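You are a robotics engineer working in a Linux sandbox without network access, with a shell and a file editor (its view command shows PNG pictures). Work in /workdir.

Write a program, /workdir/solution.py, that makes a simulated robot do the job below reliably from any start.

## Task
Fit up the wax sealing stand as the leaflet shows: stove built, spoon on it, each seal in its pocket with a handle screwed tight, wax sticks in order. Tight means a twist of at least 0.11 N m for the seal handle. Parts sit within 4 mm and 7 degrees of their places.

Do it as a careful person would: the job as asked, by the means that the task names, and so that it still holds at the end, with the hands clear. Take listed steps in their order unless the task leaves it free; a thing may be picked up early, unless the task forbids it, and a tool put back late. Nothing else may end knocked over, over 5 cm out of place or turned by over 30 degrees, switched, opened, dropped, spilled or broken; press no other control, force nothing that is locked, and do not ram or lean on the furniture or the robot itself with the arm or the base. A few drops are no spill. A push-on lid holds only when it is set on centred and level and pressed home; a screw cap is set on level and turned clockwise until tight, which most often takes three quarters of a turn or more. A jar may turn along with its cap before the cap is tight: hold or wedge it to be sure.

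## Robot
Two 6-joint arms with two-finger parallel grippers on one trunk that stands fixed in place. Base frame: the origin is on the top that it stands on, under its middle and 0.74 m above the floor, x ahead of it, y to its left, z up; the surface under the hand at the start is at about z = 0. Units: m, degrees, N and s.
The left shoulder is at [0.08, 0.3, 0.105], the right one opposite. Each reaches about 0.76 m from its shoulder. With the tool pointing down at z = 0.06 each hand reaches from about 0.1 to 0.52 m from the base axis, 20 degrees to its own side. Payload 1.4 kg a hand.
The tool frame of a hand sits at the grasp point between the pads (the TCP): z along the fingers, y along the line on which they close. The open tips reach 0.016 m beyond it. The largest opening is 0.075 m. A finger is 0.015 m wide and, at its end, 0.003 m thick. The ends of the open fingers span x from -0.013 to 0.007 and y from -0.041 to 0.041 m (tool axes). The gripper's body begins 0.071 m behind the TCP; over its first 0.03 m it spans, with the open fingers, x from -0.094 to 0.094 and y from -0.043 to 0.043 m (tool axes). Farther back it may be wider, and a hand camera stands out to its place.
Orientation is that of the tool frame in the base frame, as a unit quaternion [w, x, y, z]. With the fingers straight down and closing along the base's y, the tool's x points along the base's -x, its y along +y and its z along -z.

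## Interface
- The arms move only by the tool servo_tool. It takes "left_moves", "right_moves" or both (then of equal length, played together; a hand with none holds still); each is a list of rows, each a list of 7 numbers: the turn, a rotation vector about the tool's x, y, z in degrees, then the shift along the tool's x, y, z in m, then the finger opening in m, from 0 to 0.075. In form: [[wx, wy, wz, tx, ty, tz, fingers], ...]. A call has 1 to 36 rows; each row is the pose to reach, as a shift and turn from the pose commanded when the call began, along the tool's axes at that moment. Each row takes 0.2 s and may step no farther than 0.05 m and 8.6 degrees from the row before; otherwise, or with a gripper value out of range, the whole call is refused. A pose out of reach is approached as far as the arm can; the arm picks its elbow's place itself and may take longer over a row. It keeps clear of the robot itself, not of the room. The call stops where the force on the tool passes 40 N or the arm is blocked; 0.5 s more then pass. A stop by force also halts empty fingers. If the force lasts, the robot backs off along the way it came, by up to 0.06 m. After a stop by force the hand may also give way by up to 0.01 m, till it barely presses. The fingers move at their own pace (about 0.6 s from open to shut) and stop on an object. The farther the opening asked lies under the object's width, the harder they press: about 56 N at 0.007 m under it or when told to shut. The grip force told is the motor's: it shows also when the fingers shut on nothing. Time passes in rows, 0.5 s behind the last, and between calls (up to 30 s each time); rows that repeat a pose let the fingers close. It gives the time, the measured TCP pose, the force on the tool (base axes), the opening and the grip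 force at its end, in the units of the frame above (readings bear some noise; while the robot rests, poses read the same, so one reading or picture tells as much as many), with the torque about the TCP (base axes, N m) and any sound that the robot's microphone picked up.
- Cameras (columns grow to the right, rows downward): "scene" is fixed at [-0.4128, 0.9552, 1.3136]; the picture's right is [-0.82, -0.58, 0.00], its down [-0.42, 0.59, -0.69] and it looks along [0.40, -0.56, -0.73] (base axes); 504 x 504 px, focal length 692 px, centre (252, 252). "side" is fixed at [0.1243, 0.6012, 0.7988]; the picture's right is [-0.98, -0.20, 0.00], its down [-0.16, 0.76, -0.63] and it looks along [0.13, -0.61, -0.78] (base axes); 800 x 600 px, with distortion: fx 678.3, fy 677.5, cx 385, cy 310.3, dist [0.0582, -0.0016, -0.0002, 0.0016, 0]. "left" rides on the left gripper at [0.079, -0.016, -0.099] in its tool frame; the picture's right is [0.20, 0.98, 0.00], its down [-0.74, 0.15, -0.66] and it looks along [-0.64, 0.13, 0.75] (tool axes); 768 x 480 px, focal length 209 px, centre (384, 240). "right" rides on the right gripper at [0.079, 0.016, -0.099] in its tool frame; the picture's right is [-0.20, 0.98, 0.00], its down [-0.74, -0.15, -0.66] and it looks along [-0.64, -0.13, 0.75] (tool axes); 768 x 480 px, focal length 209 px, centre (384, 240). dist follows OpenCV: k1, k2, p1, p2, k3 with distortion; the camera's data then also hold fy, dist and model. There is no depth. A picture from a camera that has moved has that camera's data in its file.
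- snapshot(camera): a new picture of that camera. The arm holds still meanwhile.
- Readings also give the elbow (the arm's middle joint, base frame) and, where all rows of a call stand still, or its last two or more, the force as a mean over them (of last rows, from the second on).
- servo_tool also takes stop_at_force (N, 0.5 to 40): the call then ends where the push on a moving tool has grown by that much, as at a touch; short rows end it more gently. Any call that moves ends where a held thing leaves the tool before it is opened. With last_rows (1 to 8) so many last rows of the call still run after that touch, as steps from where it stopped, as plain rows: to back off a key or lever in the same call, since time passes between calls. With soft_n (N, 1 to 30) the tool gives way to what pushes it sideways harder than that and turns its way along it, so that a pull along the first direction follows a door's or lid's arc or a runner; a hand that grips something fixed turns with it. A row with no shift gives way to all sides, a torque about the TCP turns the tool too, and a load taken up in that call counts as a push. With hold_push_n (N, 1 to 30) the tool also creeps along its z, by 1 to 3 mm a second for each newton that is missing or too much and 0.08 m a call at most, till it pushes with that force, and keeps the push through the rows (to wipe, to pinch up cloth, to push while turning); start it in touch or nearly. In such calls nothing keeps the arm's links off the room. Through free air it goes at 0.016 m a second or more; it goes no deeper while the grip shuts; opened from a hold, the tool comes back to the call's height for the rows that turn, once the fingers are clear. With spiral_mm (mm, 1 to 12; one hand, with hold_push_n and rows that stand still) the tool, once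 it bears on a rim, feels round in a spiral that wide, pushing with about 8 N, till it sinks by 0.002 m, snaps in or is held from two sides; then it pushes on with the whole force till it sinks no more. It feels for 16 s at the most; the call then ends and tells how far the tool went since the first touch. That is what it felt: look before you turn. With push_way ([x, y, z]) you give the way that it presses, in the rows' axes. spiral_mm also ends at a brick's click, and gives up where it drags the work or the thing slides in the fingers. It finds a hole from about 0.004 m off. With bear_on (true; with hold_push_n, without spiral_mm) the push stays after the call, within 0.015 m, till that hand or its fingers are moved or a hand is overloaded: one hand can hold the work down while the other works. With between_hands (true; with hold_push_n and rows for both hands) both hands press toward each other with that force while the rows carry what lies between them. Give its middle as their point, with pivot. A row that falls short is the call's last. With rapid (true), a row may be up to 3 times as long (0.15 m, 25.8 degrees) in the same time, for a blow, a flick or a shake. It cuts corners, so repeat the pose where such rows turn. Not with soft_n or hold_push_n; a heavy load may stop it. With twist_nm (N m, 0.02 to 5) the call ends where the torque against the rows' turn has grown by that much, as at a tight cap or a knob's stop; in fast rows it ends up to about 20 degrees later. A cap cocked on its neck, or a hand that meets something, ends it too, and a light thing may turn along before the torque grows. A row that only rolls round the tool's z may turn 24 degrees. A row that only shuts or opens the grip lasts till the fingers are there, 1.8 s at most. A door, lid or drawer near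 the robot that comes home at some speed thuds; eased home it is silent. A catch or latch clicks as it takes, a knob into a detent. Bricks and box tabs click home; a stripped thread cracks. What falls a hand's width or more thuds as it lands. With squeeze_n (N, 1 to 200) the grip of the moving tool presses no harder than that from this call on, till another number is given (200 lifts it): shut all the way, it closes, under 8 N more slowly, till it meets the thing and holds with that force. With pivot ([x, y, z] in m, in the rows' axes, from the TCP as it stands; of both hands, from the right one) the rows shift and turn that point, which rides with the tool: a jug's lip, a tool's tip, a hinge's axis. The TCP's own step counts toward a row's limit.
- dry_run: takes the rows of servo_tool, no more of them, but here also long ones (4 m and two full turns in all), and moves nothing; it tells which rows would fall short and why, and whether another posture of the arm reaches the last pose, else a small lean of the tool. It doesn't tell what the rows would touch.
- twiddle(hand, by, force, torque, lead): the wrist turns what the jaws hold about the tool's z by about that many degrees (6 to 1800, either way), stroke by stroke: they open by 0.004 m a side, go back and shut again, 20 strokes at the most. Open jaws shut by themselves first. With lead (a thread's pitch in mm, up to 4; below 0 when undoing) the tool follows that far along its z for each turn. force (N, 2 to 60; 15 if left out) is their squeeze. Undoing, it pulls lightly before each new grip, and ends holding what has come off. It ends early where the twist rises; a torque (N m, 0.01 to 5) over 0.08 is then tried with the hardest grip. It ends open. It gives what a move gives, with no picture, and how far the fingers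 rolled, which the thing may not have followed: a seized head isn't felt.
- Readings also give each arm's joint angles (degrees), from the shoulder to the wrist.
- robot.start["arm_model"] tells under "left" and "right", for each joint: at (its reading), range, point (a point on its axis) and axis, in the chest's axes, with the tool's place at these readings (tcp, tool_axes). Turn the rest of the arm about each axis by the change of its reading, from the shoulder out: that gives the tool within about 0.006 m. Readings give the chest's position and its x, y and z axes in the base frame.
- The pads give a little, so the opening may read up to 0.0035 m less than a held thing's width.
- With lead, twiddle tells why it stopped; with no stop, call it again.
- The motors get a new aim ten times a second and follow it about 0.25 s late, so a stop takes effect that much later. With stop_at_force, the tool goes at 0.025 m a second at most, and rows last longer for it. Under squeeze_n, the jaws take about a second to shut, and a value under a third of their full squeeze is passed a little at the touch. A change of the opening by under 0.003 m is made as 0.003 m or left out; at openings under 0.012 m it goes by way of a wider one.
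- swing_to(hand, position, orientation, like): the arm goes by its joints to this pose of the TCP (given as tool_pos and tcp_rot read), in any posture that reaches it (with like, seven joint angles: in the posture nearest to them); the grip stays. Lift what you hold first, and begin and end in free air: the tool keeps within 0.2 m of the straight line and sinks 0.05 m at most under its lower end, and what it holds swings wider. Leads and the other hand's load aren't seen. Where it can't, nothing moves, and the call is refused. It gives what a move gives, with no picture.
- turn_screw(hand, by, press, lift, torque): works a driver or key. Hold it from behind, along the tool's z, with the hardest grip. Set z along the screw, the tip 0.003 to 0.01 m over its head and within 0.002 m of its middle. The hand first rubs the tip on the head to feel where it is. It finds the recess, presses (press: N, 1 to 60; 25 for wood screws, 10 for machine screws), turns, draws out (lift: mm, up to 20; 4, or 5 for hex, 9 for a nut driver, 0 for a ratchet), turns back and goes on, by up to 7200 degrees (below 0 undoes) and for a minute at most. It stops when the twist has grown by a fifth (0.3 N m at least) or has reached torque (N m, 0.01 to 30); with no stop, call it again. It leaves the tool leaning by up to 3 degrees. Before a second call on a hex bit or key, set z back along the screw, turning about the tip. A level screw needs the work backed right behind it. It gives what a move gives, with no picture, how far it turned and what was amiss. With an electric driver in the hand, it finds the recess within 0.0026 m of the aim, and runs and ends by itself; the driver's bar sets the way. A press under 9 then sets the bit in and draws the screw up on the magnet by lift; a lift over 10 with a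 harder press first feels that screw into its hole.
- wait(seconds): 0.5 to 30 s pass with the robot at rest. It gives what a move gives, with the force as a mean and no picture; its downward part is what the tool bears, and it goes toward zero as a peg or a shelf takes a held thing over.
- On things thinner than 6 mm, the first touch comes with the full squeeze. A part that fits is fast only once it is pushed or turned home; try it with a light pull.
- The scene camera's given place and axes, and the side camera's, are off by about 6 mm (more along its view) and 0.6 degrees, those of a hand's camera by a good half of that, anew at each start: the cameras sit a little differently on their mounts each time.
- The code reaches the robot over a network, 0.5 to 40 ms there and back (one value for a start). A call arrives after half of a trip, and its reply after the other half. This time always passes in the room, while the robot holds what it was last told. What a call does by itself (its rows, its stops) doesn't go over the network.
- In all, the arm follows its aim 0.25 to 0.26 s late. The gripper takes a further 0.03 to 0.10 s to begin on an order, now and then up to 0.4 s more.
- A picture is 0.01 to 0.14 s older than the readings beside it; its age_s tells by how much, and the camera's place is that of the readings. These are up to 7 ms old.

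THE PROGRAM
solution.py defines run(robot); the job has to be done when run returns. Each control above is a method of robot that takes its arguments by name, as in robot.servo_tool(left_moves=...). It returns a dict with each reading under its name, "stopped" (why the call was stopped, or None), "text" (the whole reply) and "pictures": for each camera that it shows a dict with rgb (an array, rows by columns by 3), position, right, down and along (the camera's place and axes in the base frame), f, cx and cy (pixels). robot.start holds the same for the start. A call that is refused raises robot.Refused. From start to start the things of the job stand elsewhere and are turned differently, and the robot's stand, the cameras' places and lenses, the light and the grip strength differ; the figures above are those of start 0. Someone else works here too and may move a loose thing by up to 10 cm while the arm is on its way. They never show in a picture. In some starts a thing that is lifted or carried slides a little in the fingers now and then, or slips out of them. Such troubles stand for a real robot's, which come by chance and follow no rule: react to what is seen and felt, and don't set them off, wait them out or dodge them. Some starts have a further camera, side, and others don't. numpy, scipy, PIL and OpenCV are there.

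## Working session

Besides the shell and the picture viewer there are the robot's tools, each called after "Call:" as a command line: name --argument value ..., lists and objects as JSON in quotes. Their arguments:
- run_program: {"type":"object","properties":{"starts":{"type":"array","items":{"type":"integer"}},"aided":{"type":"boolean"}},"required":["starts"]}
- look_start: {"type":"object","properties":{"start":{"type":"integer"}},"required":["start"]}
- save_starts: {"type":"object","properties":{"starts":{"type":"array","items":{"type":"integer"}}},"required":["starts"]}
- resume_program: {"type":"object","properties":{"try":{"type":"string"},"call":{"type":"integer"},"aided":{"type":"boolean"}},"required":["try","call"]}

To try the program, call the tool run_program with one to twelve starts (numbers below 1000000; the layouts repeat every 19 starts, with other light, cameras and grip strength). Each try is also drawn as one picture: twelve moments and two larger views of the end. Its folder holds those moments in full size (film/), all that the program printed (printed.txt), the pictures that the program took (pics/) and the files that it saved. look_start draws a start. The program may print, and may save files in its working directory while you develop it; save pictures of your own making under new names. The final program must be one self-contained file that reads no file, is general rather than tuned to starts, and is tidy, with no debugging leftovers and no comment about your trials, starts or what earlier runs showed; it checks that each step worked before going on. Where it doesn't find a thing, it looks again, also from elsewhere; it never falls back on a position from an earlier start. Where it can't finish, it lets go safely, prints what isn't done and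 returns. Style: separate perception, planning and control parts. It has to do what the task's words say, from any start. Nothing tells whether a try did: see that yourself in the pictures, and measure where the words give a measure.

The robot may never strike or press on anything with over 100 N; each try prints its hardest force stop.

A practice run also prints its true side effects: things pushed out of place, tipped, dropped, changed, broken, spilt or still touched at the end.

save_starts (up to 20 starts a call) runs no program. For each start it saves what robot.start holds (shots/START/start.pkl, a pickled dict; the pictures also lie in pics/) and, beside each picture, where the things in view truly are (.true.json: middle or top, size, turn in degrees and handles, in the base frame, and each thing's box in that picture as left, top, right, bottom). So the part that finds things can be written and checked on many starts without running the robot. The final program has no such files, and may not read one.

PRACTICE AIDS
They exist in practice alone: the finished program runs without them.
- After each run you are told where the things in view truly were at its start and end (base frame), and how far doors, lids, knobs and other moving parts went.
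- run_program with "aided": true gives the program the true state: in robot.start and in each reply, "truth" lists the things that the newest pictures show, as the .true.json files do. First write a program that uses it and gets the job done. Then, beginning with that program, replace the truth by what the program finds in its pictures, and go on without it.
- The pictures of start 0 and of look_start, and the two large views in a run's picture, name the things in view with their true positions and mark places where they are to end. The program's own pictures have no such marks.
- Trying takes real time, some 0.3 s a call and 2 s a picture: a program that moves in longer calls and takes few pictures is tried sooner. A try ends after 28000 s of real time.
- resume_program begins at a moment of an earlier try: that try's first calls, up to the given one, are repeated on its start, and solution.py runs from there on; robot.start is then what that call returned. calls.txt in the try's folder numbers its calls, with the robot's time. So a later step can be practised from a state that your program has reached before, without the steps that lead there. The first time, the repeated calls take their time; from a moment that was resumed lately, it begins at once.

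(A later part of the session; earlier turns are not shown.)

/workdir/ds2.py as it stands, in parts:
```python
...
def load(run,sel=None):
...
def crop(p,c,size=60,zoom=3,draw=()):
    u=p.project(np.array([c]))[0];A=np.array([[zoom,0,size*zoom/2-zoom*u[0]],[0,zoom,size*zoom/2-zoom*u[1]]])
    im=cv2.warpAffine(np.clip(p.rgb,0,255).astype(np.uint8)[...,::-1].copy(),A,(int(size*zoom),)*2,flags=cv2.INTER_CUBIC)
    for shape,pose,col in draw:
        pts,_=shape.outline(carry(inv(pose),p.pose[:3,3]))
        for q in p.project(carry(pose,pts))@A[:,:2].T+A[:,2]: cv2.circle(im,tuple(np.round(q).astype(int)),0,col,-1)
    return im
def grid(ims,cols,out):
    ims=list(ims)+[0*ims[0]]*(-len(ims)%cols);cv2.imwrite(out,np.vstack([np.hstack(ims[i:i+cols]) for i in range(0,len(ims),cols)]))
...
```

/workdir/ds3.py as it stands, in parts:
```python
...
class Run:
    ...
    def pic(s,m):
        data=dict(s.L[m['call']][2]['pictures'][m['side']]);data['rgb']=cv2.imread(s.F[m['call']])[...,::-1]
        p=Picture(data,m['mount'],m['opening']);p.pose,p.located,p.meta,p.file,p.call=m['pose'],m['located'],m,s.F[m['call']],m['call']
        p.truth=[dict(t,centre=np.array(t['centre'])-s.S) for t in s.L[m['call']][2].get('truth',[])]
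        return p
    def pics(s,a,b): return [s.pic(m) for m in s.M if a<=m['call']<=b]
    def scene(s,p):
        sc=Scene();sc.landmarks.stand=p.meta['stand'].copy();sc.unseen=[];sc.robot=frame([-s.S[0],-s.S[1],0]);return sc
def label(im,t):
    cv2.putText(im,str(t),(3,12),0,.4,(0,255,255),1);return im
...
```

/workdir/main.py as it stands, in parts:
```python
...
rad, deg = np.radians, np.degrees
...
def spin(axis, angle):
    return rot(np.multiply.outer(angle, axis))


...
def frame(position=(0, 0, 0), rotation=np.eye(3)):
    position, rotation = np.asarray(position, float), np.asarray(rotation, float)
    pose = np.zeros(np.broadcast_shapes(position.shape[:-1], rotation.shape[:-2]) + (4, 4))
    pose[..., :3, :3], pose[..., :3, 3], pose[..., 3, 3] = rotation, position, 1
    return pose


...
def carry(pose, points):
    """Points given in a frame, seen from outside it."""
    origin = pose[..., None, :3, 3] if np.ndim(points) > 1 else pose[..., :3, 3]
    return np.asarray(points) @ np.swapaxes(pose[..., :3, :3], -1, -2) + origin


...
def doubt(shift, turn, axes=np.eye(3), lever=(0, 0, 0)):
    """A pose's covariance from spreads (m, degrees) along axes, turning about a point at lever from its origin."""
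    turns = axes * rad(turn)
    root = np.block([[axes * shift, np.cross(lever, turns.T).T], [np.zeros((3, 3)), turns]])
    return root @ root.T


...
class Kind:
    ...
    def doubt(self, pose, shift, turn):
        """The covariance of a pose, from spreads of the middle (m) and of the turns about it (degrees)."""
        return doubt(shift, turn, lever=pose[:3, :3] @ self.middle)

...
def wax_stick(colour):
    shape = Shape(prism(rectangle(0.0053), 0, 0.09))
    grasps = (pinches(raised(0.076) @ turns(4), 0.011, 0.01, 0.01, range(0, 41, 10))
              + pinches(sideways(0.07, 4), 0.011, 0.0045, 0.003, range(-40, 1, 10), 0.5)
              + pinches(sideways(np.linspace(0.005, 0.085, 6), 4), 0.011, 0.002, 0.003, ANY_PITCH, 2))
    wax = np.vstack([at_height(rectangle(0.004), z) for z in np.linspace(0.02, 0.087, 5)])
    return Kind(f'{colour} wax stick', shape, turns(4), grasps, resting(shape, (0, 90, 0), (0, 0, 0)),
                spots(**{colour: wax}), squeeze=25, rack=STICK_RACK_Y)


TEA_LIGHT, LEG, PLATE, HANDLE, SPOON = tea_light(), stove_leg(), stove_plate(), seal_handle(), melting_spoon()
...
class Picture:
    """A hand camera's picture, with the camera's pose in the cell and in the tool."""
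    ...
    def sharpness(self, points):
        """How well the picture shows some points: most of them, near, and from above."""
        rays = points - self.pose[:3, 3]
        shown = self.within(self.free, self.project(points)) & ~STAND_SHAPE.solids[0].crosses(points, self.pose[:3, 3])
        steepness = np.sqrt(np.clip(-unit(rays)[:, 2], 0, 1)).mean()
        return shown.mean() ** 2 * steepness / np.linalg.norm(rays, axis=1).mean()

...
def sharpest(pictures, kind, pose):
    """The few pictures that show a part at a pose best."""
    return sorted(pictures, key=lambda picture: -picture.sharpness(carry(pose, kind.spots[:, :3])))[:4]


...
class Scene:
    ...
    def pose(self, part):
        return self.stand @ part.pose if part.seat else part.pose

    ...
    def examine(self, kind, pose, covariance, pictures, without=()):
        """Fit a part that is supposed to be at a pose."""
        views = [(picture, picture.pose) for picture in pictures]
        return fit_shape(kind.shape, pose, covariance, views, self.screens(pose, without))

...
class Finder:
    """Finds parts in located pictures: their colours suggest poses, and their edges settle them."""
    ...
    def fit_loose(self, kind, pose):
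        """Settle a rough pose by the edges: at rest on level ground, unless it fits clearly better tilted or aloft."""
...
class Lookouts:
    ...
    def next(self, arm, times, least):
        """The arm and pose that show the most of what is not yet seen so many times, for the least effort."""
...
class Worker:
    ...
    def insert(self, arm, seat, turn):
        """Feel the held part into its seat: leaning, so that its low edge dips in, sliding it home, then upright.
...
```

```bash
cd /workdir && for n in 3012 3014 3016 3018 3020; do echo == $n; grep -E "INJECT|TROUBLE|seek|END|inspect|Error|shov|staging|gripped 0.06" runs/027_start$n/my.txt | grep -v "injected" | sed -e 's/array//g; s/attempt:.*//; s/ wax stick//g; s/stove //g' | cut -c1-150 | if [ $n = 3016 ]; then cat; else grep -vE "INJECT|seek"; fi; done
```

```text
== 3012
 staging leg left [-162.8  310.1   13. ] 4.259396214710681 inf
TROUBLE the leg is not where it was t 299/160 
 staging leg left [-162.8  310.1   13. ] 2.4600584559563403 inf
 staging leg left [-150.1  157.2   13. ] 4.495296968555762 inf
 staging red left [-180.   255.    14.3] 2.9608250768944417 inf
 staging green left [-180.   -95.    14.3] 3.210501789848433 inf
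TROUBLE the hand does not get to the green t 721/456 
inspect 851/553
END [] 916/581
== 3014
 staging leg right [-122.8 -129.9   13. ] 4.316041091185989 inf
 staging leg right [-140.  -214.5   13. ] 4.441421309786323 inf
TROUBLE there is no way to take the leg to its place t 433/228 
TROUBLE there is no way to take the leg to its place t 454/237 
TROUBLE there is no way to take the leg to its place t 475/246 
inspect 716/402
 staging leg left [-157.3  270.1   13. ] 6.847441519110614 inf
inspect 904/504
END [] 957/522
== 3016
INJECT drop leg [-21.3 172.3  93. ]
 seek 0.13 [('leg', ([-37., 197.,  53.]), '(-37 197 60 y-88 t0)')]
INJECT drop leg [ 13.2 170.6 102.7]
 seek 0.13 [('leg', ([  6., 203.,  60.]), '(5 203 60 y-89 t0)')]
INJECT drop leg [ 16.8 160.3 123.7]
 seek 0.13 [('leg', ([  7., 226.,  44.]), '(7 226 44 y-91 t0)')]
 staging leg left [-180.   265.5   13. ] 4.261250184528766 inf
 seek 0.13 [('leg', ([-174.,  298.,   13.]), '(-174 290 13 y179 t90)')]
 seek 0.13 [('leg', ([ 2., 54., 60.]), '(2 54 54 y61 t178)')]
TROUBLE the leg does not sit in its place t 459/259 
 seek 0.13 [('leg', ([ 2., 53., 61.]), '(2 53 54 y50 t178)')]
TROUBLE the leg does not sit in its place t 544/309 
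 seek 0.13 [('leg', ([ 2., 53., 61.]), '(2 53 54 y49 t180)')]
TROUBLE the leg does not sit in its place t 616/361 
 seek 0.13 [('leg', ([ 2., 53., 61.]), '(2 53 54 y41 t179)')]
TROUBLE the leg does not sit in its place t 702/416 
 seek 0.13 [('leg', ([ 2., 53., 61.]), '(2 53 54 y43 t180)')]
TROUBLE the leg does not sit in its place t 790/475 
 seek 0.13 [('leg', ([ 2., 53., 61.]), '(2 53 54 y41 t178)')]
TROUBLE the leg does not sit in its place t 866/523 
 seek 0.13 [('leg', ([ 2., 53., 61.]), '(2 53 54 y40 t178)')]
TROUBLE the leg does not sit in its place t 970/595 
 seek 0.13 [('leg', ([ 2., 53., 61.]), '(2 53 54 y31 t178)')]
TROUBLE the leg does not sit in its place t 1076/667 
INJECT drop red [ -1.4 223.   66.7]
 seek 0.13 [('red', ([-66., 191.,  76.]), '(-25 224 31 y140 t90)')]
 staging red left [-157.5  339.    14.3] 4.363644890183111 inf
TROUBLE the red is not where it was t 1134/694 
 seek 0.13 [('red', ([-26., 223.,  30.]), '(-25 224 31 y140 t90)')]
 staging red left [-180.   255.    14.3] 3.0878400610165704 inf
 seek 0.13 [('red', ([-180.,  302.,   14.]), '(-180 301 15 y164 t90)')]
TROUBLE the robot would be in its own way t 1191/727 
TROUBLE the robot would be in its own way t 1200/732 
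TROUBLE the hand does not get to the red t 1229/753 
INJECT drop green [ -6.3 216.4 104.8]
 seek 0.13 [('green', ([ 26., 205.,  30.]), '(26 205 31 y-101 t90)')]
 staging green left [-180.   215.    14.3] 2.303146389147695 inf
 seek 0.13 [('green', ([-178.,  261.,   14.]), '(-177 261 15 y163 t90)')]
TROUBLE the robot would be in its own way t 1414/881 
TROUBLE the hand does not get to the green t 1444/899 
INJECT drop blue [-83.1 284.5 127.9]
 seek 0.13 [('blue', ([-57., 277.,  54.]), '(-57 277 54 y-88 t0)')]
inspect 1593/997
TROUBLE the leg is not where it was t 1654/1021 
 seek 0.13 [('leg', ([ 2., 53., 58.]), '(2 53 54 y31 t178)')]
 seek 0.13 [('leg', ([ 2., 54., 61.]), '(3 53 54 y26 t180)')]
TROUBLE the leg does not sit in its place t 1783/1092 
 seek 0.13 [('leg', ([ 2., 53., 60.]), '(2 53 54 y25 t178)')]
TROUBLE the leg does not sit in its place t 1858/1138 
 seek 0.13 [('leg', ([ 2., 53., 54.]), '(2 54 54 y31 t177)')]
inspect 1953/1196
END [] 2017/1219
== 3018
 staging leg left [-162.8  249.9   13. ] 4.3824089575275815 inf
 staging leg left [-82.8 209.9  13. ] 5.505150320386826 inf
  gripped 0.0678 0.069
 staging blue left [-101.   242.5   14.3] 2.5520957688529817 inf
inspect 725/463
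END [] 775/483
== 3020
 staging leg left [-180.   374.5   13. ] 2.703049806042781 inf
 staging leg left [-122.8  329.9   13. ] 3.773341757953464 inf
 staging green left [-202.5  -21.    14.3] 3.6367515662715606 inf
inspect 717/447
END [] 768/467
```

```bash
cd /workdir && n=$(grep -n "staging stove leg" runs/027_start3016/my.txt | head -1 | cut -d: -f1); sed -n "$n,+62p" runs/027_start3016/my.txt | cut -c1-170
```

```text
 staging stove leg left [-180.   265.5   13. ] 4.261250184528766 inf
    track stove leg 0.0 -0.0 -0.1 | 0.0 0.0 0.0 53 0.62
  pick 0.03 1.3 -1.5 4.7 | -0.8 -0.8 0.0 [  4   0  78   1 100  70]
    track stove leg 0.1 -0.0 -0.2 | 0.0 0.0 0.0 108 0.68
  pick 0.012 1.6 0.9 1.8 | -0.3 -0.2 0.5 [ 0  0 49  0 94 75]
    track stove leg 0.1 -0.0 -0.2 | 0.0 0.0 0.0 164 0.68
  pick 0 1.1 0.4 0.5 | -0.3 -0.2 0.2 [ 0  0 18  0 76 74]
  gripped 0.0068 0.008
   in hand 0.6 0.1 -0.1 | -0.1 6.0 0.1 39 0.12 0.41 7.6 0.0068 DOUBT T(-0 -1 -7 t178/2)
   in hand 0.6 0.0 -0.4 | -0.1 3.7 0.1 36 0.16 0.40 5.0 0.0068 DOUBT T(-1 8 1 t90/90)
 survey 1 0.24 2 0
 survey 32 0.28 4 1
      stove leg [-174.  298.   13.] [ 0.8  0.5 -0. ] 241 0.66 0.74 False
 seek 0.13 [('stove leg', array([-174.,  298.,   13.]), '(-174 290 13 y179 t90)')]
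stove leg left 2.69 [[-20.0, -2.0, 143.0, 53.0, 65.0, 65.0], [46.0, 11.0, 126.0, -15.0, 106.0, 9.0]] t 345/191
    track stove leg -0.0 -0.1 0.0 | -0.0 0.0 0.0 64 0.62
  pick 0.03 2.4 -0.3 -0.3 | -0.4 0.8 0.9 [  0   0  43  33 184  77]
    track stove leg -0.1 -0.1 0.0 | -0.0 0.0 -0.0 128 0.64
  pick 0.012 0.2 0.3 0.1 | 0.2 -0.1 -0.2 [  0   0  37  30 157  81]
    track stove leg -0.1 -0.0 0.0 | 0.0 -0.0 0.0 191 0.60
  pick 0 1.7 -1.0 5.6 | -1.2 0.0 0.5 [  0   0  30  20 146  76]
    track stove leg -0.1 -0.1 -0.0 | 0.0 -0.0 0.0 255 0.58
  pick 0 1.7 -1.2 5.5 | -1.4 -0.1 0.6 [  0   0  27  21 150  71]
    track stove leg -0.1 -0.0 -0.0 | 0.0 -0.0 0.2 255 0.55
  pick 0 1.5 -1.8 5.5 | -1.3 -0.1 0.4 [  0   0  30  21 158  75]
  gripped 0.0065 0.008
   in hand 3.1 0.2 -4.6 | -0.1 4.1 0.1 24 0.04 0.47 5.6 0.0065 DOUBT T(1 8 1 t88/92)
   in hand 3.1 0.2 -3.8 | -0.1 3.6 0.1 24 0.02 0.46 4.9 0.0065 DOUBT T(1 -1 8 t9/172)
   WITNESS 2 [ -40. -209.  -46.] 1.4 0.0 -0.1 | -0.0 -0.4 0.0 91 0.27 0.42 T(1 -0 8 t9/172)
   in hand 0.1 0.1 -0.1 | -0.0 0.1 0.0 27 0.27 0.27 0.1 0.0065  T(0 -1 7 t10/170)
  hover 0.0 -0.0 0.9 0.1 | 0.1 0.0 -0.1 [95 33 41  5 36 88] [0.3 0.  0.1]
   in hand 0.0 0.0 -0.0 | -0.0 0.0 0.0 22 0.05 0.05 0.0 0.0065  T(-0 -0 6 t1/179)
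  felt 1.2 -0.7 -0.5 | -0.3 -0.8 0.4 [-2.   1.5  6.5] [ 0.4 -0.  -0.9]
   in hand 1.9 0.2 -4.0 | -0.1 3.0 0.1 25 0.17 0.43 4.5 0.0065 DOUBT T(1 -1 6 t11/167)
   WITNESS 2 [ -39. -243.  -13.] -0.7 -0.0 -0.8 | 0.0 1.4 -0.0 90 0.29 0.45 T(1 -2 7 t12/167)
   in hand 0.1 0.0 -0.0 | -0.0 0.1 0.0 25 0.08 0.08 0.1 0.0065  T(1 -2 7 t10/170)
  hover -30.0 0.5 -0.4 -0.4 | -0.2 -0.0 0.1 [85 27 39  2 35 84] [ 0.3 -0.  -0.8]
   in hand 0.0 0.0 -0.0 | -0.0 0.0 0.0 12 0.03 0.03 0.0 0.0065  T(0 -1 8 t0/179)
  felt 0.1 -1.0 -10.6 | -0.1 0.4 -0.1 [ 1.6 -2.1  1.2] [ 0.3 -0.  -0.8]
   in hand 0.0 0.0 -0.0 | -0.0 0.0 0.0 12 0.02 0.02 0.0 0.0065  T(-0 -1 8 t1/179)
  down 0.2 -1.3 -12.6 | -0.5 -0.4 0.1 [-3.   2.   5.5] [ 0.3 -0.  -0.8]
   in hand 0.0 0.0 -0.0 | -0.0 0.0 0.0 12 0.02 0.02 0.0 0.0065  T(-1 -1 8 t1/179)
  down -0.0 -1.5 -13.0 | -0.4 -0.5 -0.1 [-2.7  1.9  8.3] [ 0.3 -0.  -0.8]
   route cost 20.4
 survey 1 0.24 2 0
 survey 34 0.28 5 0
      stove leg [ 2. 54. 60.] [ 0. -0.  1.] 223 0.58 0.82 False
 seek 0.13 [('stove leg', array([ 2., 54., 60.]), '(2 54 54 y61 t178)')]
TROUBLE the stove leg does not sit in its place t 459/259 attempt:2443 fill:2433 place:2320
 survey 3 0.24 3 0
    track stove leg 0.3 -0.1 -0.2 | -0.1 -0.2 -0.0 194 0.56
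    track stove leg -0.4 -0.2 -0.1 | -0.2 0.4 -0.0 179 0.66
    track stove leg -0.3 -0.1 0.1 | -0.0 0.4 -0.0 177 0.56
stove leg right 1.18 [[39.0, 16.0, 103.0, 22.0, 90.0, 0.0], [40.0, 17.0, 103.0, 22.0, 95.0, 9.0]] t 480/269
    track stove leg -0.1 0.1 0.0 | 0.0 0.0 0.0 63 0.60
  pick 0.03 3.0 2.4 1.8 | 0.5 -0.2 0.8 [74 35 44  1 63 80]
    track stove leg -0.1 0.1 0.2 | 0.0 0.0 0.0 122 0.59
  pick 0.012 0.9 -1.9 -0.4 | -0.0 -0.2 -0.3 [81 23 44  3 66 81]
    track stove leg -0.1 0.2 0.3 | -0.0 -0.0 0.0 180 0.57
  pick 0 0.7 -1.4 1.0 | 0.0 -0.1 -0.4 [85 34 28  4 63 83]
    track stove leg -0.1 0.2 0.5 | -0.0 -0.0 -0.0 239 0.55
  pick 0 0.1 -1.1 -0.3 | -0.0 0.1 -0.4 [83 31 30  4 68 84]
  gripped 0.0065 0.008
```

```bash
cd /workdir && cat > tmp/legdir.py <<'EOF'
import sys,os; sys.path.insert(0,'/workdir')
from ds3 import *
import main
main.log=lambda *a:0
OUT=[]
for run in sorted(glob.glob('/workdir/runs/02[67]_*')):
    R=Run(run.split('/')[-1]);groups={}
    for m in R.M:
        if m['load'] or not m['located'] or m['opening']<.07: continue
        for t in R.L[m['call']][2].get('truth',[]):
            c=np.array(t['centre'])-R.S
            if t['name']=='stove leg' and not (t['tilt']<10 and (abs(c[1]-.2)<.004 and c[2]<.046 or abs(c[2]-.054)<.002)) and np.linalg.norm(c-m['pose'][:3,3])<.26:
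                groups.setdefault(tuple((c/.004).round()),[t,c,[]])[2].append(m)
    for t,c,M in groups.values():
        if len(M)<3: continue
        P=[R.pic(m) for m in M[:7]];sc=R.scene(P[0]);best=None;tl=rad(t['tilt'])
        for a in rad(np.arange(0,180 if abs(t['tilt']-90)<2 else 360,10)) if 5<t['tilt']<175 else [0]:
            d=spin(Z,a)@np.array([np.sin(tl),0,np.cos(tl)]);T=frame(c-d*.0345,spin(Z,a)@spin(Y,tl))
            S=sharpest(P,LEG,T);f=sc.examine(LEG,T,LEG.doubt(T,[.0015]*3,[4]*3),S)
            if best is None or f.support>best.support: best=f
        if best.support<.35: continue
        if abs(t['tilt']-90)<2:
            opts=[best.pose@frame(.069*Z,spin(X,np.pi)),best.pose]
            fs=[sc.examine(LEG,T,LEG.doubt(T,[.003]*3,[4]*3),sharpest(P,LEG,best.pose)) for T in opts+[o@frame(.061*Z,spin(X,np.pi)) for o in opts]]
            best=min([f for f in fs if f.support>max(g.support for g in fs)-.15],key=lambda f:np.linalg.norm(carry(f.pose,LEG.middle)-c))
        S=sharpest(P,LEG,best.pose);T=best.pose@frame(.061*Z,spin(X,np.pi));r=sc.examine(LEG,T,LEG.doubt(T,[.002]*3,[4]*3),S)
        print(run[-4:],M[0]['call'],(c*1e3).round(),t['tilt'],'err %.1f'%(1e3*np.linalg.norm(carry(best.pose,LEG.middle)-c)),'true %d %.2f rev %d %.2f  ev %.0f'%(best.count,best.support,r.count,r.support,best.count*(best.support-.3)-r.count*(r.support-.3)),flush=True)
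        for p in S: p.truth=p.meta=None
        OUT.append((run[-4:],best.pose,r.pose,[(p.file,p.pose,p.mount,p.opening,p.focal,p.centre) for p in S],sc.landmarks.stand))
pickle.dump(OUT,open('/workdir/tmp/legdir.pkl','wb'))
EOF
time ./py tmp/legdir.py
```

```text
3000 109 [-36. 202.  60.] 0 err 0.7 true 263 0.69 rev 199 0.77  ev 10
3000 146 [53. 52. 74.] 0 err 0.3 true 315 0.68 rev 237 0.76  ev 11
3001 130 [  4. 202.  60.] 0 err 0.4 true 272 0.73 rev 196 0.79  ev 21
3002 157 [ 49. 204.  60.] 0 err 0.7 true 263 0.70 rev 208 0.75  ev 10
3002 197 [ 7. 54. 74.] 0 err 0.3 true 249 0.62 rev 171 0.70  ev 10
3003 147 [-60. 195.  23.] 111 err 1.0 true 293 0.54 rev 276 0.48  ev 19
3004 164 [ 32. 206.  60.] 0 err 0.6 true 315 0.60 rev 240 0.67  ev 4
3005 117 [ -4. 131.  74.] 0 err 0.3 true 219 0.58 rev 160 0.66  ev 4
3006 122 [-25. 246.  13.] 90 err 1.0 true 272 0.67 rev 262 0.58  ev 26
3007 134 [-23. 236.  13.] 90 err 0.4 true 278 0.57 rev 260 0.55  ev 12
3007 487 [-24. 234.  13.] 90 err 0.6 true 269 0.55 rev 228 0.53  ev 14
3007 613 [-194.  281.   13.] 90 err 1.2 true 291 0.65 rev 268 0.59  ev 23
3012 79 [  7. 203.  60.] 0 err 0.7 true 275 0.59 rev 196 0.66  ev 8
3012 98 [ 56. 204.  60.] 0 err 0.7 true 237 0.69 rev 179 0.74  ev 14
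3012 152 [-174.  334.   13.] 90 err 0.3 true 207 0.59 rev 224 0.47  ev 22
3012 163 [-202.  282.   13.] 90 err 0.4 true 163 0.57 rev 188 0.41  ev 23
3012 198 [-176.  341.   13.] 90 err 1.0 true 157 0.72 rev 183 0.51  ev 26
3012 259 [-177.  144.   13.] 90 err 1.2 true 230 0.72 rev 231 0.57  ev 34
3014 57 [-36. 204.  60.] 0 err 0.6 true 213 0.61 rev 139 0.73  ev 6
3014 78 [ 10. 204.  60.] 0 err 0.2 true 197 0.58 rev 128 0.74  ev -1
3014 102 [119. 201.   4.] 90 err 0.8 true 263 0.68 rev 270 0.61  ev 16
3014 121 [-136. -105.   13.] 90 err 0.7 true 247 0.51 rev 231 0.42  ev 23
3014 186 [-135. -189.   13.] 90 err 0.7 true 181 0.69 rev 173 0.59  ev 20
3014 450 [-141.  301.   13.] 90 err 0.5 true 258 0.46 rev 242 0.44  ev 7
3016 57 [-37. 197.  60.] 0 err 0.5 true 260 0.69 rev 188 0.77  ev 13
3016 80 [  5. 203.  60.] 0 err 0.9 true 317 0.65 rev 240 0.71  ev 11
3016 130 [  7. 226.  44.] 0 err 0.5 true 192 0.61 rev 149 0.66  ev 6
3016 183 [-174.  290.   13.] 90 err 0.9 true 240 0.75 rev 236 0.69  ev 16
3016 251 [ 2. 54. 54.] 178 err 0.7 true 150 0.73 rev 222 0.57  ev 5
3016 300 [ 2. 53. 54.] 178 err 0.9 true 104 0.78 rev 176 0.54  ev 8
3018 59 [-38. 203.  60.] 0 err 0.6 true 263 0.68 rev 186 0.76  ev 13
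3018 120 [ 38. 146.  13.] 90 err 1.2 true 161 0.64 rev 162 0.55  ev 14
3018 142 [ 54. 202.  60.] 0 err 0.3 true 316 0.69 rev 240 0.72  ev 21
3018 171 [-178.  226.   13.] 90 err 0.6 true 189 0.45 rev 192 0.35  ev 19
3018 236 [-99. 179.  13.] 90 err 0.6 true 268 0.65 rev 237 0.60  ev 24
3020 59 [-85. 204.  13.] 90 err 1.5 true 221 0.39 rev 200 0.35  ev 10
3020 82 [  6. 203.  60.] 0 err 0.8 true 238 0.56 rev 180 0.64  ev 0
3020 130 [ -7. 209.  29.] 90 err 0.6 true 162 0.59 rev 189 0.50  ev 9
3020 158 [-182.  342.   13.] 90 err 1.4 true 224 0.72 rev 208 0.65  ev 22
3020 216 [-138.  300.   13.] 90 err 1.2 true 189 0.61 rev 186 0.55  ev 13
real	0m16.765s
user	0m16.397s
sys	0m0.220s
```

```bash
cd /workdir && cat > tmp/legdir2.py <<'EOF'
import sys,os; sys.path.insert(0,'/workdir')
from ds3 import *
O=pickle.load(open('/workdir/tmp/legdir.pkl','rb'))
def pic(f,pose,mount,op,fo,ce):
    p=Picture(dict(rgb=cv2.imread(f)[...,::-1],f=fo,cx=ce[0]+.5,cy=ce[1]+.5),mount,op);p.pose=pose;return p
if __name__=='__main__':
  ims=[]
  for run,T,Rv,S,st in O[::2][:18]:
    p=min((pic(*s) for s in S),key=lambda p:-p.sharpness(carry(T,np.array([[0,0,.065]]))));c=carry(T,.063*Z);z=np.linalg.norm(c-p.pose[:3,3])
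    size=209*.024/z
    a=crop(p,c,size,210/size,[(LEG.shape,T,(0,0,255))]);ims.append(label(cv2.resize(a,(210,210)),'%s %.0f'%(run,z*1e3)))
  grid(ims,6,'/workdir/tmp/v.png')
  R=Run('027_start3016');P=[p for p in R.pics(178,190) if p.located];print([p.call for p in P]);sc=R.scene(P[0]);F=Finder(sc,P)
  run,T,Rv,S,st=next(o for o in O if o[0]=='3016' and o[1][2,3]<.015 and o[1][0,3]<-.1)
  for G in (T,Rv):
    f=F.fit_loose(LEG,G);print(carry(G,LEG.middle)*1e3,carry(f.pose,LEG.middle)*1e3,f.count,f.support)
EOF
./py tmp/legdir2.py
```

```text
[179, 181, 183, 185, 188]
[-173.9  289.6   12.2] [-174.2  289.7   13. ] 257 0.7386793039666897
[-173.7  297.9   12. ] [-174.   288.9   12. ] 256 0.7862524042894814
```

View /workdir/tmp/v.png

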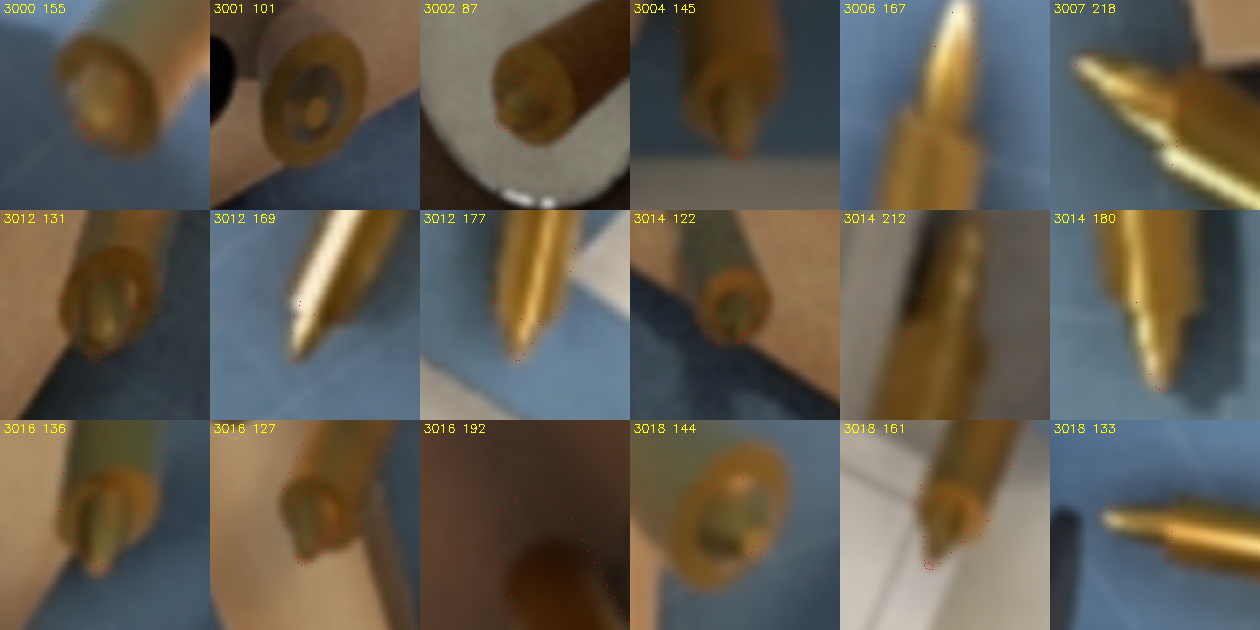

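```bash
cd /workdir && ls src && wc -l src/* && diff -ru tmp/src_ctx12 src
```

```text
00_head.py
01_dev.py
05_solid.py
10_things.py
20_picture.py
30_fit.py
35_scene.py
37_find.py
40_kin.py
45_plan.py
60_arm.py
70_skills.py
80_job.py
   154 src/00_head.py
    15 src/01_dev.py
    74 src/05_solid.py
   373 src/10_things.py
   329 src/20_picture.py
    76 src/30_fit.py
   106 src/35_scene.py
   202 src/37_find.py
   176 src/40_kin.py
   296 src/45_plan.py
   190 src/60_arm.py
   368 src/70_skills.py
   122 src/80_job.py
  2481 total
diff -ru tmp/src_ctx12/00_head.py src/00_head.py
--- tmp/src_ctx12/00_head.py	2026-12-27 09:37:27.784992814 +0000
+++ src/00_head.py	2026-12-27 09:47:58.085122346 +0000
@@ -130,6 +130,11 @@
     return np.array([[1, 1], [-1, 1], [-1, -1], [1, -1]]) * [a, b or a]
 
 
+def over(outline, points):
+    """Which points lie over a rectangle that is square to the axes."""
+    return ((points[..., :2] < outline[0]) & (points[..., :2] > outline[2])).all(-1)
+
+
 def at_height(corners, z):
     return np.c_[corners, np.full(len(corners), z)]
 
diff -ru tmp/src_ctx12/10_things.py src/10_things.py
--- tmp/src_ctx12/10_things.py	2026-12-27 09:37:27.785098614 +0000
+++ src/10_things.py	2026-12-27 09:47:31.954826751 +0000
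@@ -140,6 +140,9 @@
     return raised(heights)[..., None, None, :, :] @ turns(count)[:, None] @ inv(LYING) @ turns(2)
 
 
+BORNE_OUT = 0.32  # the least share of its edges that pictures show of a part where it truly is
+
+
 @dataclass(eq=False)
 class Kind:
     """A kind of part. Its frame lies at the middle of its foot, as it stands in the finished stand."""
@@ -152,6 +155,7 @@
     squeeze: float = 55
     rack: float = None    # the y of the rack in which it is stored
     roller: np.ndarray = None  # a point on the axis along its x about which it can roll between the pads
+    borne_out: float = BORNE_OUT  # lower where it mirrors the ground that it lies on
 
     @cached_property
     def middle(self):
@@ -216,7 +220,7 @@
     shape = Shape(lathe([(0, 0.019), (0.0148, 0.019)], count=28))
     return Kind('tea light', shape, turns(ROUND), pinches(raised(0.0128) @ turns(ROUND), 0.038, 0.004, 0.002),
                 resting(shape, (0, 0, 0)), spots(white=hoops((0.0145, 0.0155), (0.0145, 0.008), count=7),
-                                                 rim=hoops((0.0148, 0.0187), count=16)), squeeze=15)
+                                                 rim=hoops((0.0148, 0.0187), count=16)), squeeze=15, borne_out=0.22)
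 
 
 def stove_leg():
@@ -224,7 +228,8 @@
                   lathe([(0.061, 0.0023), (0.065, 0.002), (0.069, 0.0005)], count=8))
     grasps = (pinches(raised(0.05) @ turns(ROUND), 0.008, 0.01, 0.01, range(0, 41, 10))
               + pinches(sideways(0.048, ROUND), 0.008, 0.0032, 0.002, range(-40, 1, 10), 0.5)
-              + pinches(sideways([0.003, 0.018, 0.033, 0.048, 0.058], ROUND), 0.008, 0.0025, 0.002, ANY_PITCH, 2))
+              + pinches(sideways([0.003, 0.018, 0.033, 0.048, 0.058], ROUND), 0.008, 0.0025, 0.002, ANY_PITCH, 2)
+              + pinches(sideways(0.0345, ROUND) @ turns(1, rad(90)), 0.069, 0.0025, 0.002, ANY_PITCH, 3))
     return Kind('stove leg', shape, turns(ROUND), grasps, resting(shape, (0, 90, 0), (0, 0, 0)),
                 spots(brass=np.outer(np.linspace(0.003, 0.06, 16), Z)), rack=LEG_RACK_Y)
 
@@ -309,9 +314,6 @@
     """A step could not be planned."""
 
 
-BORNE_OUT = 0.32  # the least share of its edges that pictures show of a part where it truly is
-
-
 @dataclass(eq=False)
 class Seat:
     """A part's place in the stand's frame, and the way into it."""
diff -ru tmp/src_ctx12/20_picture.py src/20_picture.py
--- tmp/src_ctx12/20_picture.py	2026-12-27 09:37:27.785116784 +0000
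+++ src/20_picture.py	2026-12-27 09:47:31.953871769 +0000
@@ -140,13 +140,16 @@
     return places[k] + fraction * (places[1] - places[0]), np.where(top >= np.maximum(before, after), top, 0)
 
 
-def find_steps(image, pixels, tangents, reach, relative=True):
-    """The strongest colour step across each predicted edge: its pixel and its strength."""
+def find_steps(image, pixels, tangents, reach, relative=True, grey=1.0):
+    """The plainest colour step across each predicted edge: its pixel and its strength. In choosing it, a change of
+    brightness counts by the share grey; a low one passes over highlights and shadows."""
     across = np.arange(-reach - 1, reach + 1.01, 0.5)
     values = profiles(image, pixels, tangents, across)
-    steps = np.linalg.norm(values[:, 2:] - values[:, :-2], axis=2)
-    offsets, strengths = peaks(across[1:-1], steps / (values.mean((1, 2))[:, None] + 15) if relative else steps)
-    return pixels + normals_of(tangents) * offsets[:, None], strengths
+    steps = values[:, 2:] - values[:, :-2]
+    plainness = np.linalg.norm(steps - (1 - grey) * steps.mean(2, keepdims=True), axis=2)
+    offsets, heights = peaks(across[1:-1], plainness)
+    strengths = np.linalg.norm(steps[np.arange(len(steps)), plainness.argmax(1)], axis=1) * (heights > 0)
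+    return pixels + normals_of(tangents) * offsets[:, None], strengths / (values.mean((1, 2)) + 15 if relative else 1)
 
 
 def find_lines(image, pixels, tangents, reach, lengths):
diff -ru tmp/src_ctx12/30_fit.py src/30_fit.py
--- tmp/src_ctx12/30_fit.py	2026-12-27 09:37:27.785227425 +0000
+++ src/30_fit.py	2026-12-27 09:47:31.954208180 +0000
@@ -9,7 +9,7 @@
             shown[shown] = ~screen.crosses(carry(inv(place), outer[shown]), carry(inv(place), camera[:3, 3]))
     if not shown.any():
         return points[shown], pixels[shown], pixels[shown], np.zeros(0)
-    seen, strengths = find_steps(picture.rgb, pixels[shown], tangents[shown], reach)
+    seen, strengths = find_steps(picture.rgb, pixels[shown], tangents[shown], reach, grey=0.3)
     return points[shown], seen, normals_of(tangents[shown]), strengths
 
 
diff -ru tmp/src_ctx12/35_scene.py src/35_scene.py
--- tmp/src_ctx12/35_scene.py	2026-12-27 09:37:27.785244855 +0000
+++ src/35_scene.py	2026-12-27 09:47:58.085771107 +0000
@@ -53,10 +53,11 @@
         return points[~covered & (ROBOT_SHAPE.distance(carry(inv(self.robot), points)) > 0.01)]
 
     def floor(self, points):
-        """The height of the table, the board or the stand under points."""
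-        on_board = ((points[..., :2] < BOARD[0]) & (points[..., :2] > BOARD[2])).all(-1)
-        on_stand = (np.abs(carry(inv(self.stand), points)[..., :2]) < STAND[0]).all(-1)
-        return np.where(on_stand, STAND_TOP, BOARD_TOP * on_board)
+        """The height of the table, the board, a rack or the stand under points."""
+        beside_holes = np.abs(points[..., :1] - RACK_XS).min(-1) > 0.009
+        on_racks = (over(RACKS[0], points) | over(RACKS[1], points)) & beside_holes
+        on_stand = over(STAND, carry(inv(self.stand), points))
+        return np.select([on_stand, on_racks, over(BOARD, points)], [STAND_TOP, RACK_TOP, BOARD_TOP])
 
     def dropped(self, kind, poses):
         """Poses raised or lowered till the part touches the floor."""
@@ -80,7 +81,7 @@
         log('    track', kind.name, fmt(gap(kind.aligned(fit.pose, pose), pose)), fit.count, '%.2f' % fit.support)
         if fit.count >= 20:
             part.pose, part.seat = kind.aligned(fit.pose, pose), None
-            if fit.support < (seat.borne_out if seat else BORNE_OUT) or seat and not self.accept(part, seat):
+            if fit.support < (seat or kind).borne_out or seat and not self.accept(part, seat):
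                 self.lose(part, pose)
 
     def place_leaflet(self, pictures):
diff -ru tmp/src_ctx12/37_find.py src/37_find.py
--- tmp/src_ctx12/37_find.py	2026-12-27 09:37:27.785051604 +0000
+++ src/37_find.py	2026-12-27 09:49:28.221654632 +0000
@@ -62,7 +62,7 @@
                 yaws, tilts = self.draws.uniform(0, 2 * np.pi, count), self.draws.normal(size=(count, 3)) ** 3
                 drawn = frame(rotation=rot(tilts.clip(-4, 4) * rad([6, 6, 0])) @ spin(Z, yaws)) @ rest
                 spot = carry(drawn, self.draws.choice(kind.spots[kind.spots[:, 3] == tint, None, :3], count))[:, 0]
-                level = np.where(ground[tuple(pixels.T)] == TINT['walnut'], STAND_TOP, BOARD_TOP)
+                level = np.maximum(self.TOPS[ground[tuple(pixels.T)]], BOARD_TOP)
                 place = picture.on_level(pixels[:, ::-1], (level + spot[:, 2])[:, None])
                 poses.append(self.scene.dropped(kind, shifted(drawn, place - spot)))
         return np.concatenate(poses)
@@ -120,6 +120,9 @@
             if min(0.025 * (k - 4), 0.36) < best.support < 0.7 - 0.004 * k:
                 start = (pose, best.pose, level.pose, best.pose)[k % 4]
                 best = max(best, fit_free(self.shaken(kind, start)), key=support)
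+        if kind.rack and 0.3 < best.support < 0.75:  # only its ends tell how far along a rod lies, and which way round
+            reverse = best.pose @ frame(2 * kind.middle, spin(X, np.pi))
+            best = max(best, *map(fit_free, [*best.pose @ SLIDES, reverse, *reverse @ SLIDES]), key=support)
         level = max(level, fit_resting(best.pose), key=support)
         aloft = abs(self.scene.dropped(kind, best.pose)[2, 3] - best.pose[2, 3]) > 0.002
         return best if best.support > level.support + 0.06 + 0.06 * aloft else level
diff -ru tmp/src_ctx12/45_plan.py src/45_plan.py
--- tmp/src_ctx12/45_plan.py	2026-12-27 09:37:27.785258665 +0000
+++ src/45_plan.py	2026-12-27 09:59:27.529600728 +0000
@@ -137,8 +137,7 @@
     spots = frame([(x, y, BOARD_TOP) for x in np.arange(-0.18, 0.07, 0.04) for y in np.arange(-0.34, 0.35, 0.04)])
     places = (spots[:, None, None] @ turns(12)[:, None] @ rests).reshape(-1, 4, 4)
     corners = carry(places, kind.shape.corners) * [1, 1, 0]
-    on_board = ((corners[..., :2] < BOARD[0]) & (corners[..., :2] > BOARD[2])).all((1, 2))
-    return places[on_board & (relief.clearance(corners + 0.012 * Z) >= 0.02)]
+    return places[over(BOARD, corners).all(1) & (relief.clearance(corners + 0.012 * Z) >= 0.02)]
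 
 
 def plan_aside(arm, relief):
@@ -173,6 +172,31 @@
     return None
 
 
+def plan_shove(arms, kind, pose, relief):
+    """The arm and the tool poses with which the shut fingers push a hemmed-in part to where it can be gripped;
+    None if there are none, or if it is not hemmed in."""
+    def gripping(place):
+        return min(rate_grasps(arm, place @ kind.grasps.tools, kind.grasps.widths, relief).min() for arm in arms)
+
+    if np.isfinite(gripping(pose)):
+        return None
+    points, plans = carry(pose, kind.shape.points), [(np.inf, None)]
+    core = points + 0.25 * (points.mean(0) - points) + 0.002 * Z
+    for turn, length in itertools.product(turns(24), (0.04, 0.08, 0.13)):
+        way = turn[:3, 0]
+        shifts, end = np.outer(np.linspace(0, length + 0.025, 10), way), shifted(pose, length * way)
+        if relief.clearance(core + shifts[:, None]).min() < 0 or not over(BOARD, carry(end, kind.middle)):
+            continue
+        rear = points[points @ way < (points @ way).min() + 0.004].mean(0)
+        places = frame(np.r_[rear[:2], points[:, 2].min()]) @ turn @ frame([(-0.012, y, 0) for y in (0, -0.004, 0.004)])
+        strokes = shifted(pinches(places[:, None] @ turns(4)[1:], 0, -0.0025, 0.004, ANY_PITCH).tools[:, None], shifts)
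+        for arm in arms:
+            costs = rate_grasps(arm, strokes, 0, relief, 0).max(1)
+            if np.isfinite(costs).any():
+                plans.append((costs.min() + gripping(end) + 10 * length, (arm, strokes[costs.argmin()])))
+    return min(plans, key=itemgetter(0))[1]
+
+
 def plan_lead(arm, seat, target, relief):
     """The direction in which the held part is best slid into its seat."""
     leads = carry(frame(rotation=(arm.scene.stand @ seat.pose)[:3, :3]), spin(Z, rad(seat.leads))[:, :, 0])
diff -ru tmp/src_ctx12/70_skills.py src/70_skills.py
--- tmp/src_ctx12/70_skills.py	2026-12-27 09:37:27.785211075 +0000
+++ src/70_skills.py	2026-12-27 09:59:27.531218631 +0000
@@ -223,6 +223,22 @@
         self.let_go(arm)
         self.seek([part], self.review([]))
 
+    def shove(self, part, arm, stroke):
+        """Push a part along with the shut fingers, as far as it goes easily; it then counts as lost."""
+        self.use(arm)
+        arm.grip(0, 15)
+        arm.travel(backed(stroke[0], HOVER))
+        arm.look()
+        if arm.settle(lambda: stroke[0], 0.0016) > 0.004:
+            raise Trouble(f'the hand does not get behind the {part.kind.name}')
+        self.scene.lose(part, shifted(part.pose, (stroke[-1] - stroke[1])[:3, 3]))
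+        for tool in stroke[1:]:
+            arm.line(tool, step=0.008)
+            log('  shove', fmt(gap(arm.tool, tool)), arm.force)
+            if np.linalg.norm(gap(arm.tool, tool)[:3]) > 0.005:
+                break
+        self.back_off(arm)
+
     def free_hands(self):
         """Get the working hand clear and empty, and the other arm parked."""
         arm = self.arms[0]
diff -ru tmp/src_ctx12/80_job.py src/80_job.py
--- tmp/src_ctx12/80_job.py	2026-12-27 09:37:27.784937834 +0000
+++ src/80_job.py	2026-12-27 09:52:37.658577272 +0000
@@ -51,10 +51,19 @@
             self.worker.pick(part, plan)
             self.worker.set_down(plan.arm, plan.target)
         if direct[2] is None:
-            self.worker.review(reliefs)
+            self.dislodge(list(reliefs))
             raise Impasse(f'there is no way to take the {kind.name} to its place')
         return direct[1:]
 
+    def dislodge(self, parts):
+        """Look again at some parts that cannot be taken, and push one that is hemmed in out into the open."""
+        self.worker.review(parts)
+        for part in parts:
+            relief = Relief(self.scene.bodies([part]))
+            if part.pose is not None and (plan := plan_shove(self.worker.arms, part.kind, part.pose, relief)):
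+                log(' shoving', part.kind.name, plan[0].side, plan[1][[0, -1], :3, 3] * 1e3)
+                return self.worker.shove(part, *plan)
+
     def fill(self, seat):
         """Bring a loose part to a seat, and screw it down if the seat has a thread."""
         if not self.scene.occupant(seat) and not any(self.scene.accept(part, seat) for part in self.at_hand(seat.kind)):
```

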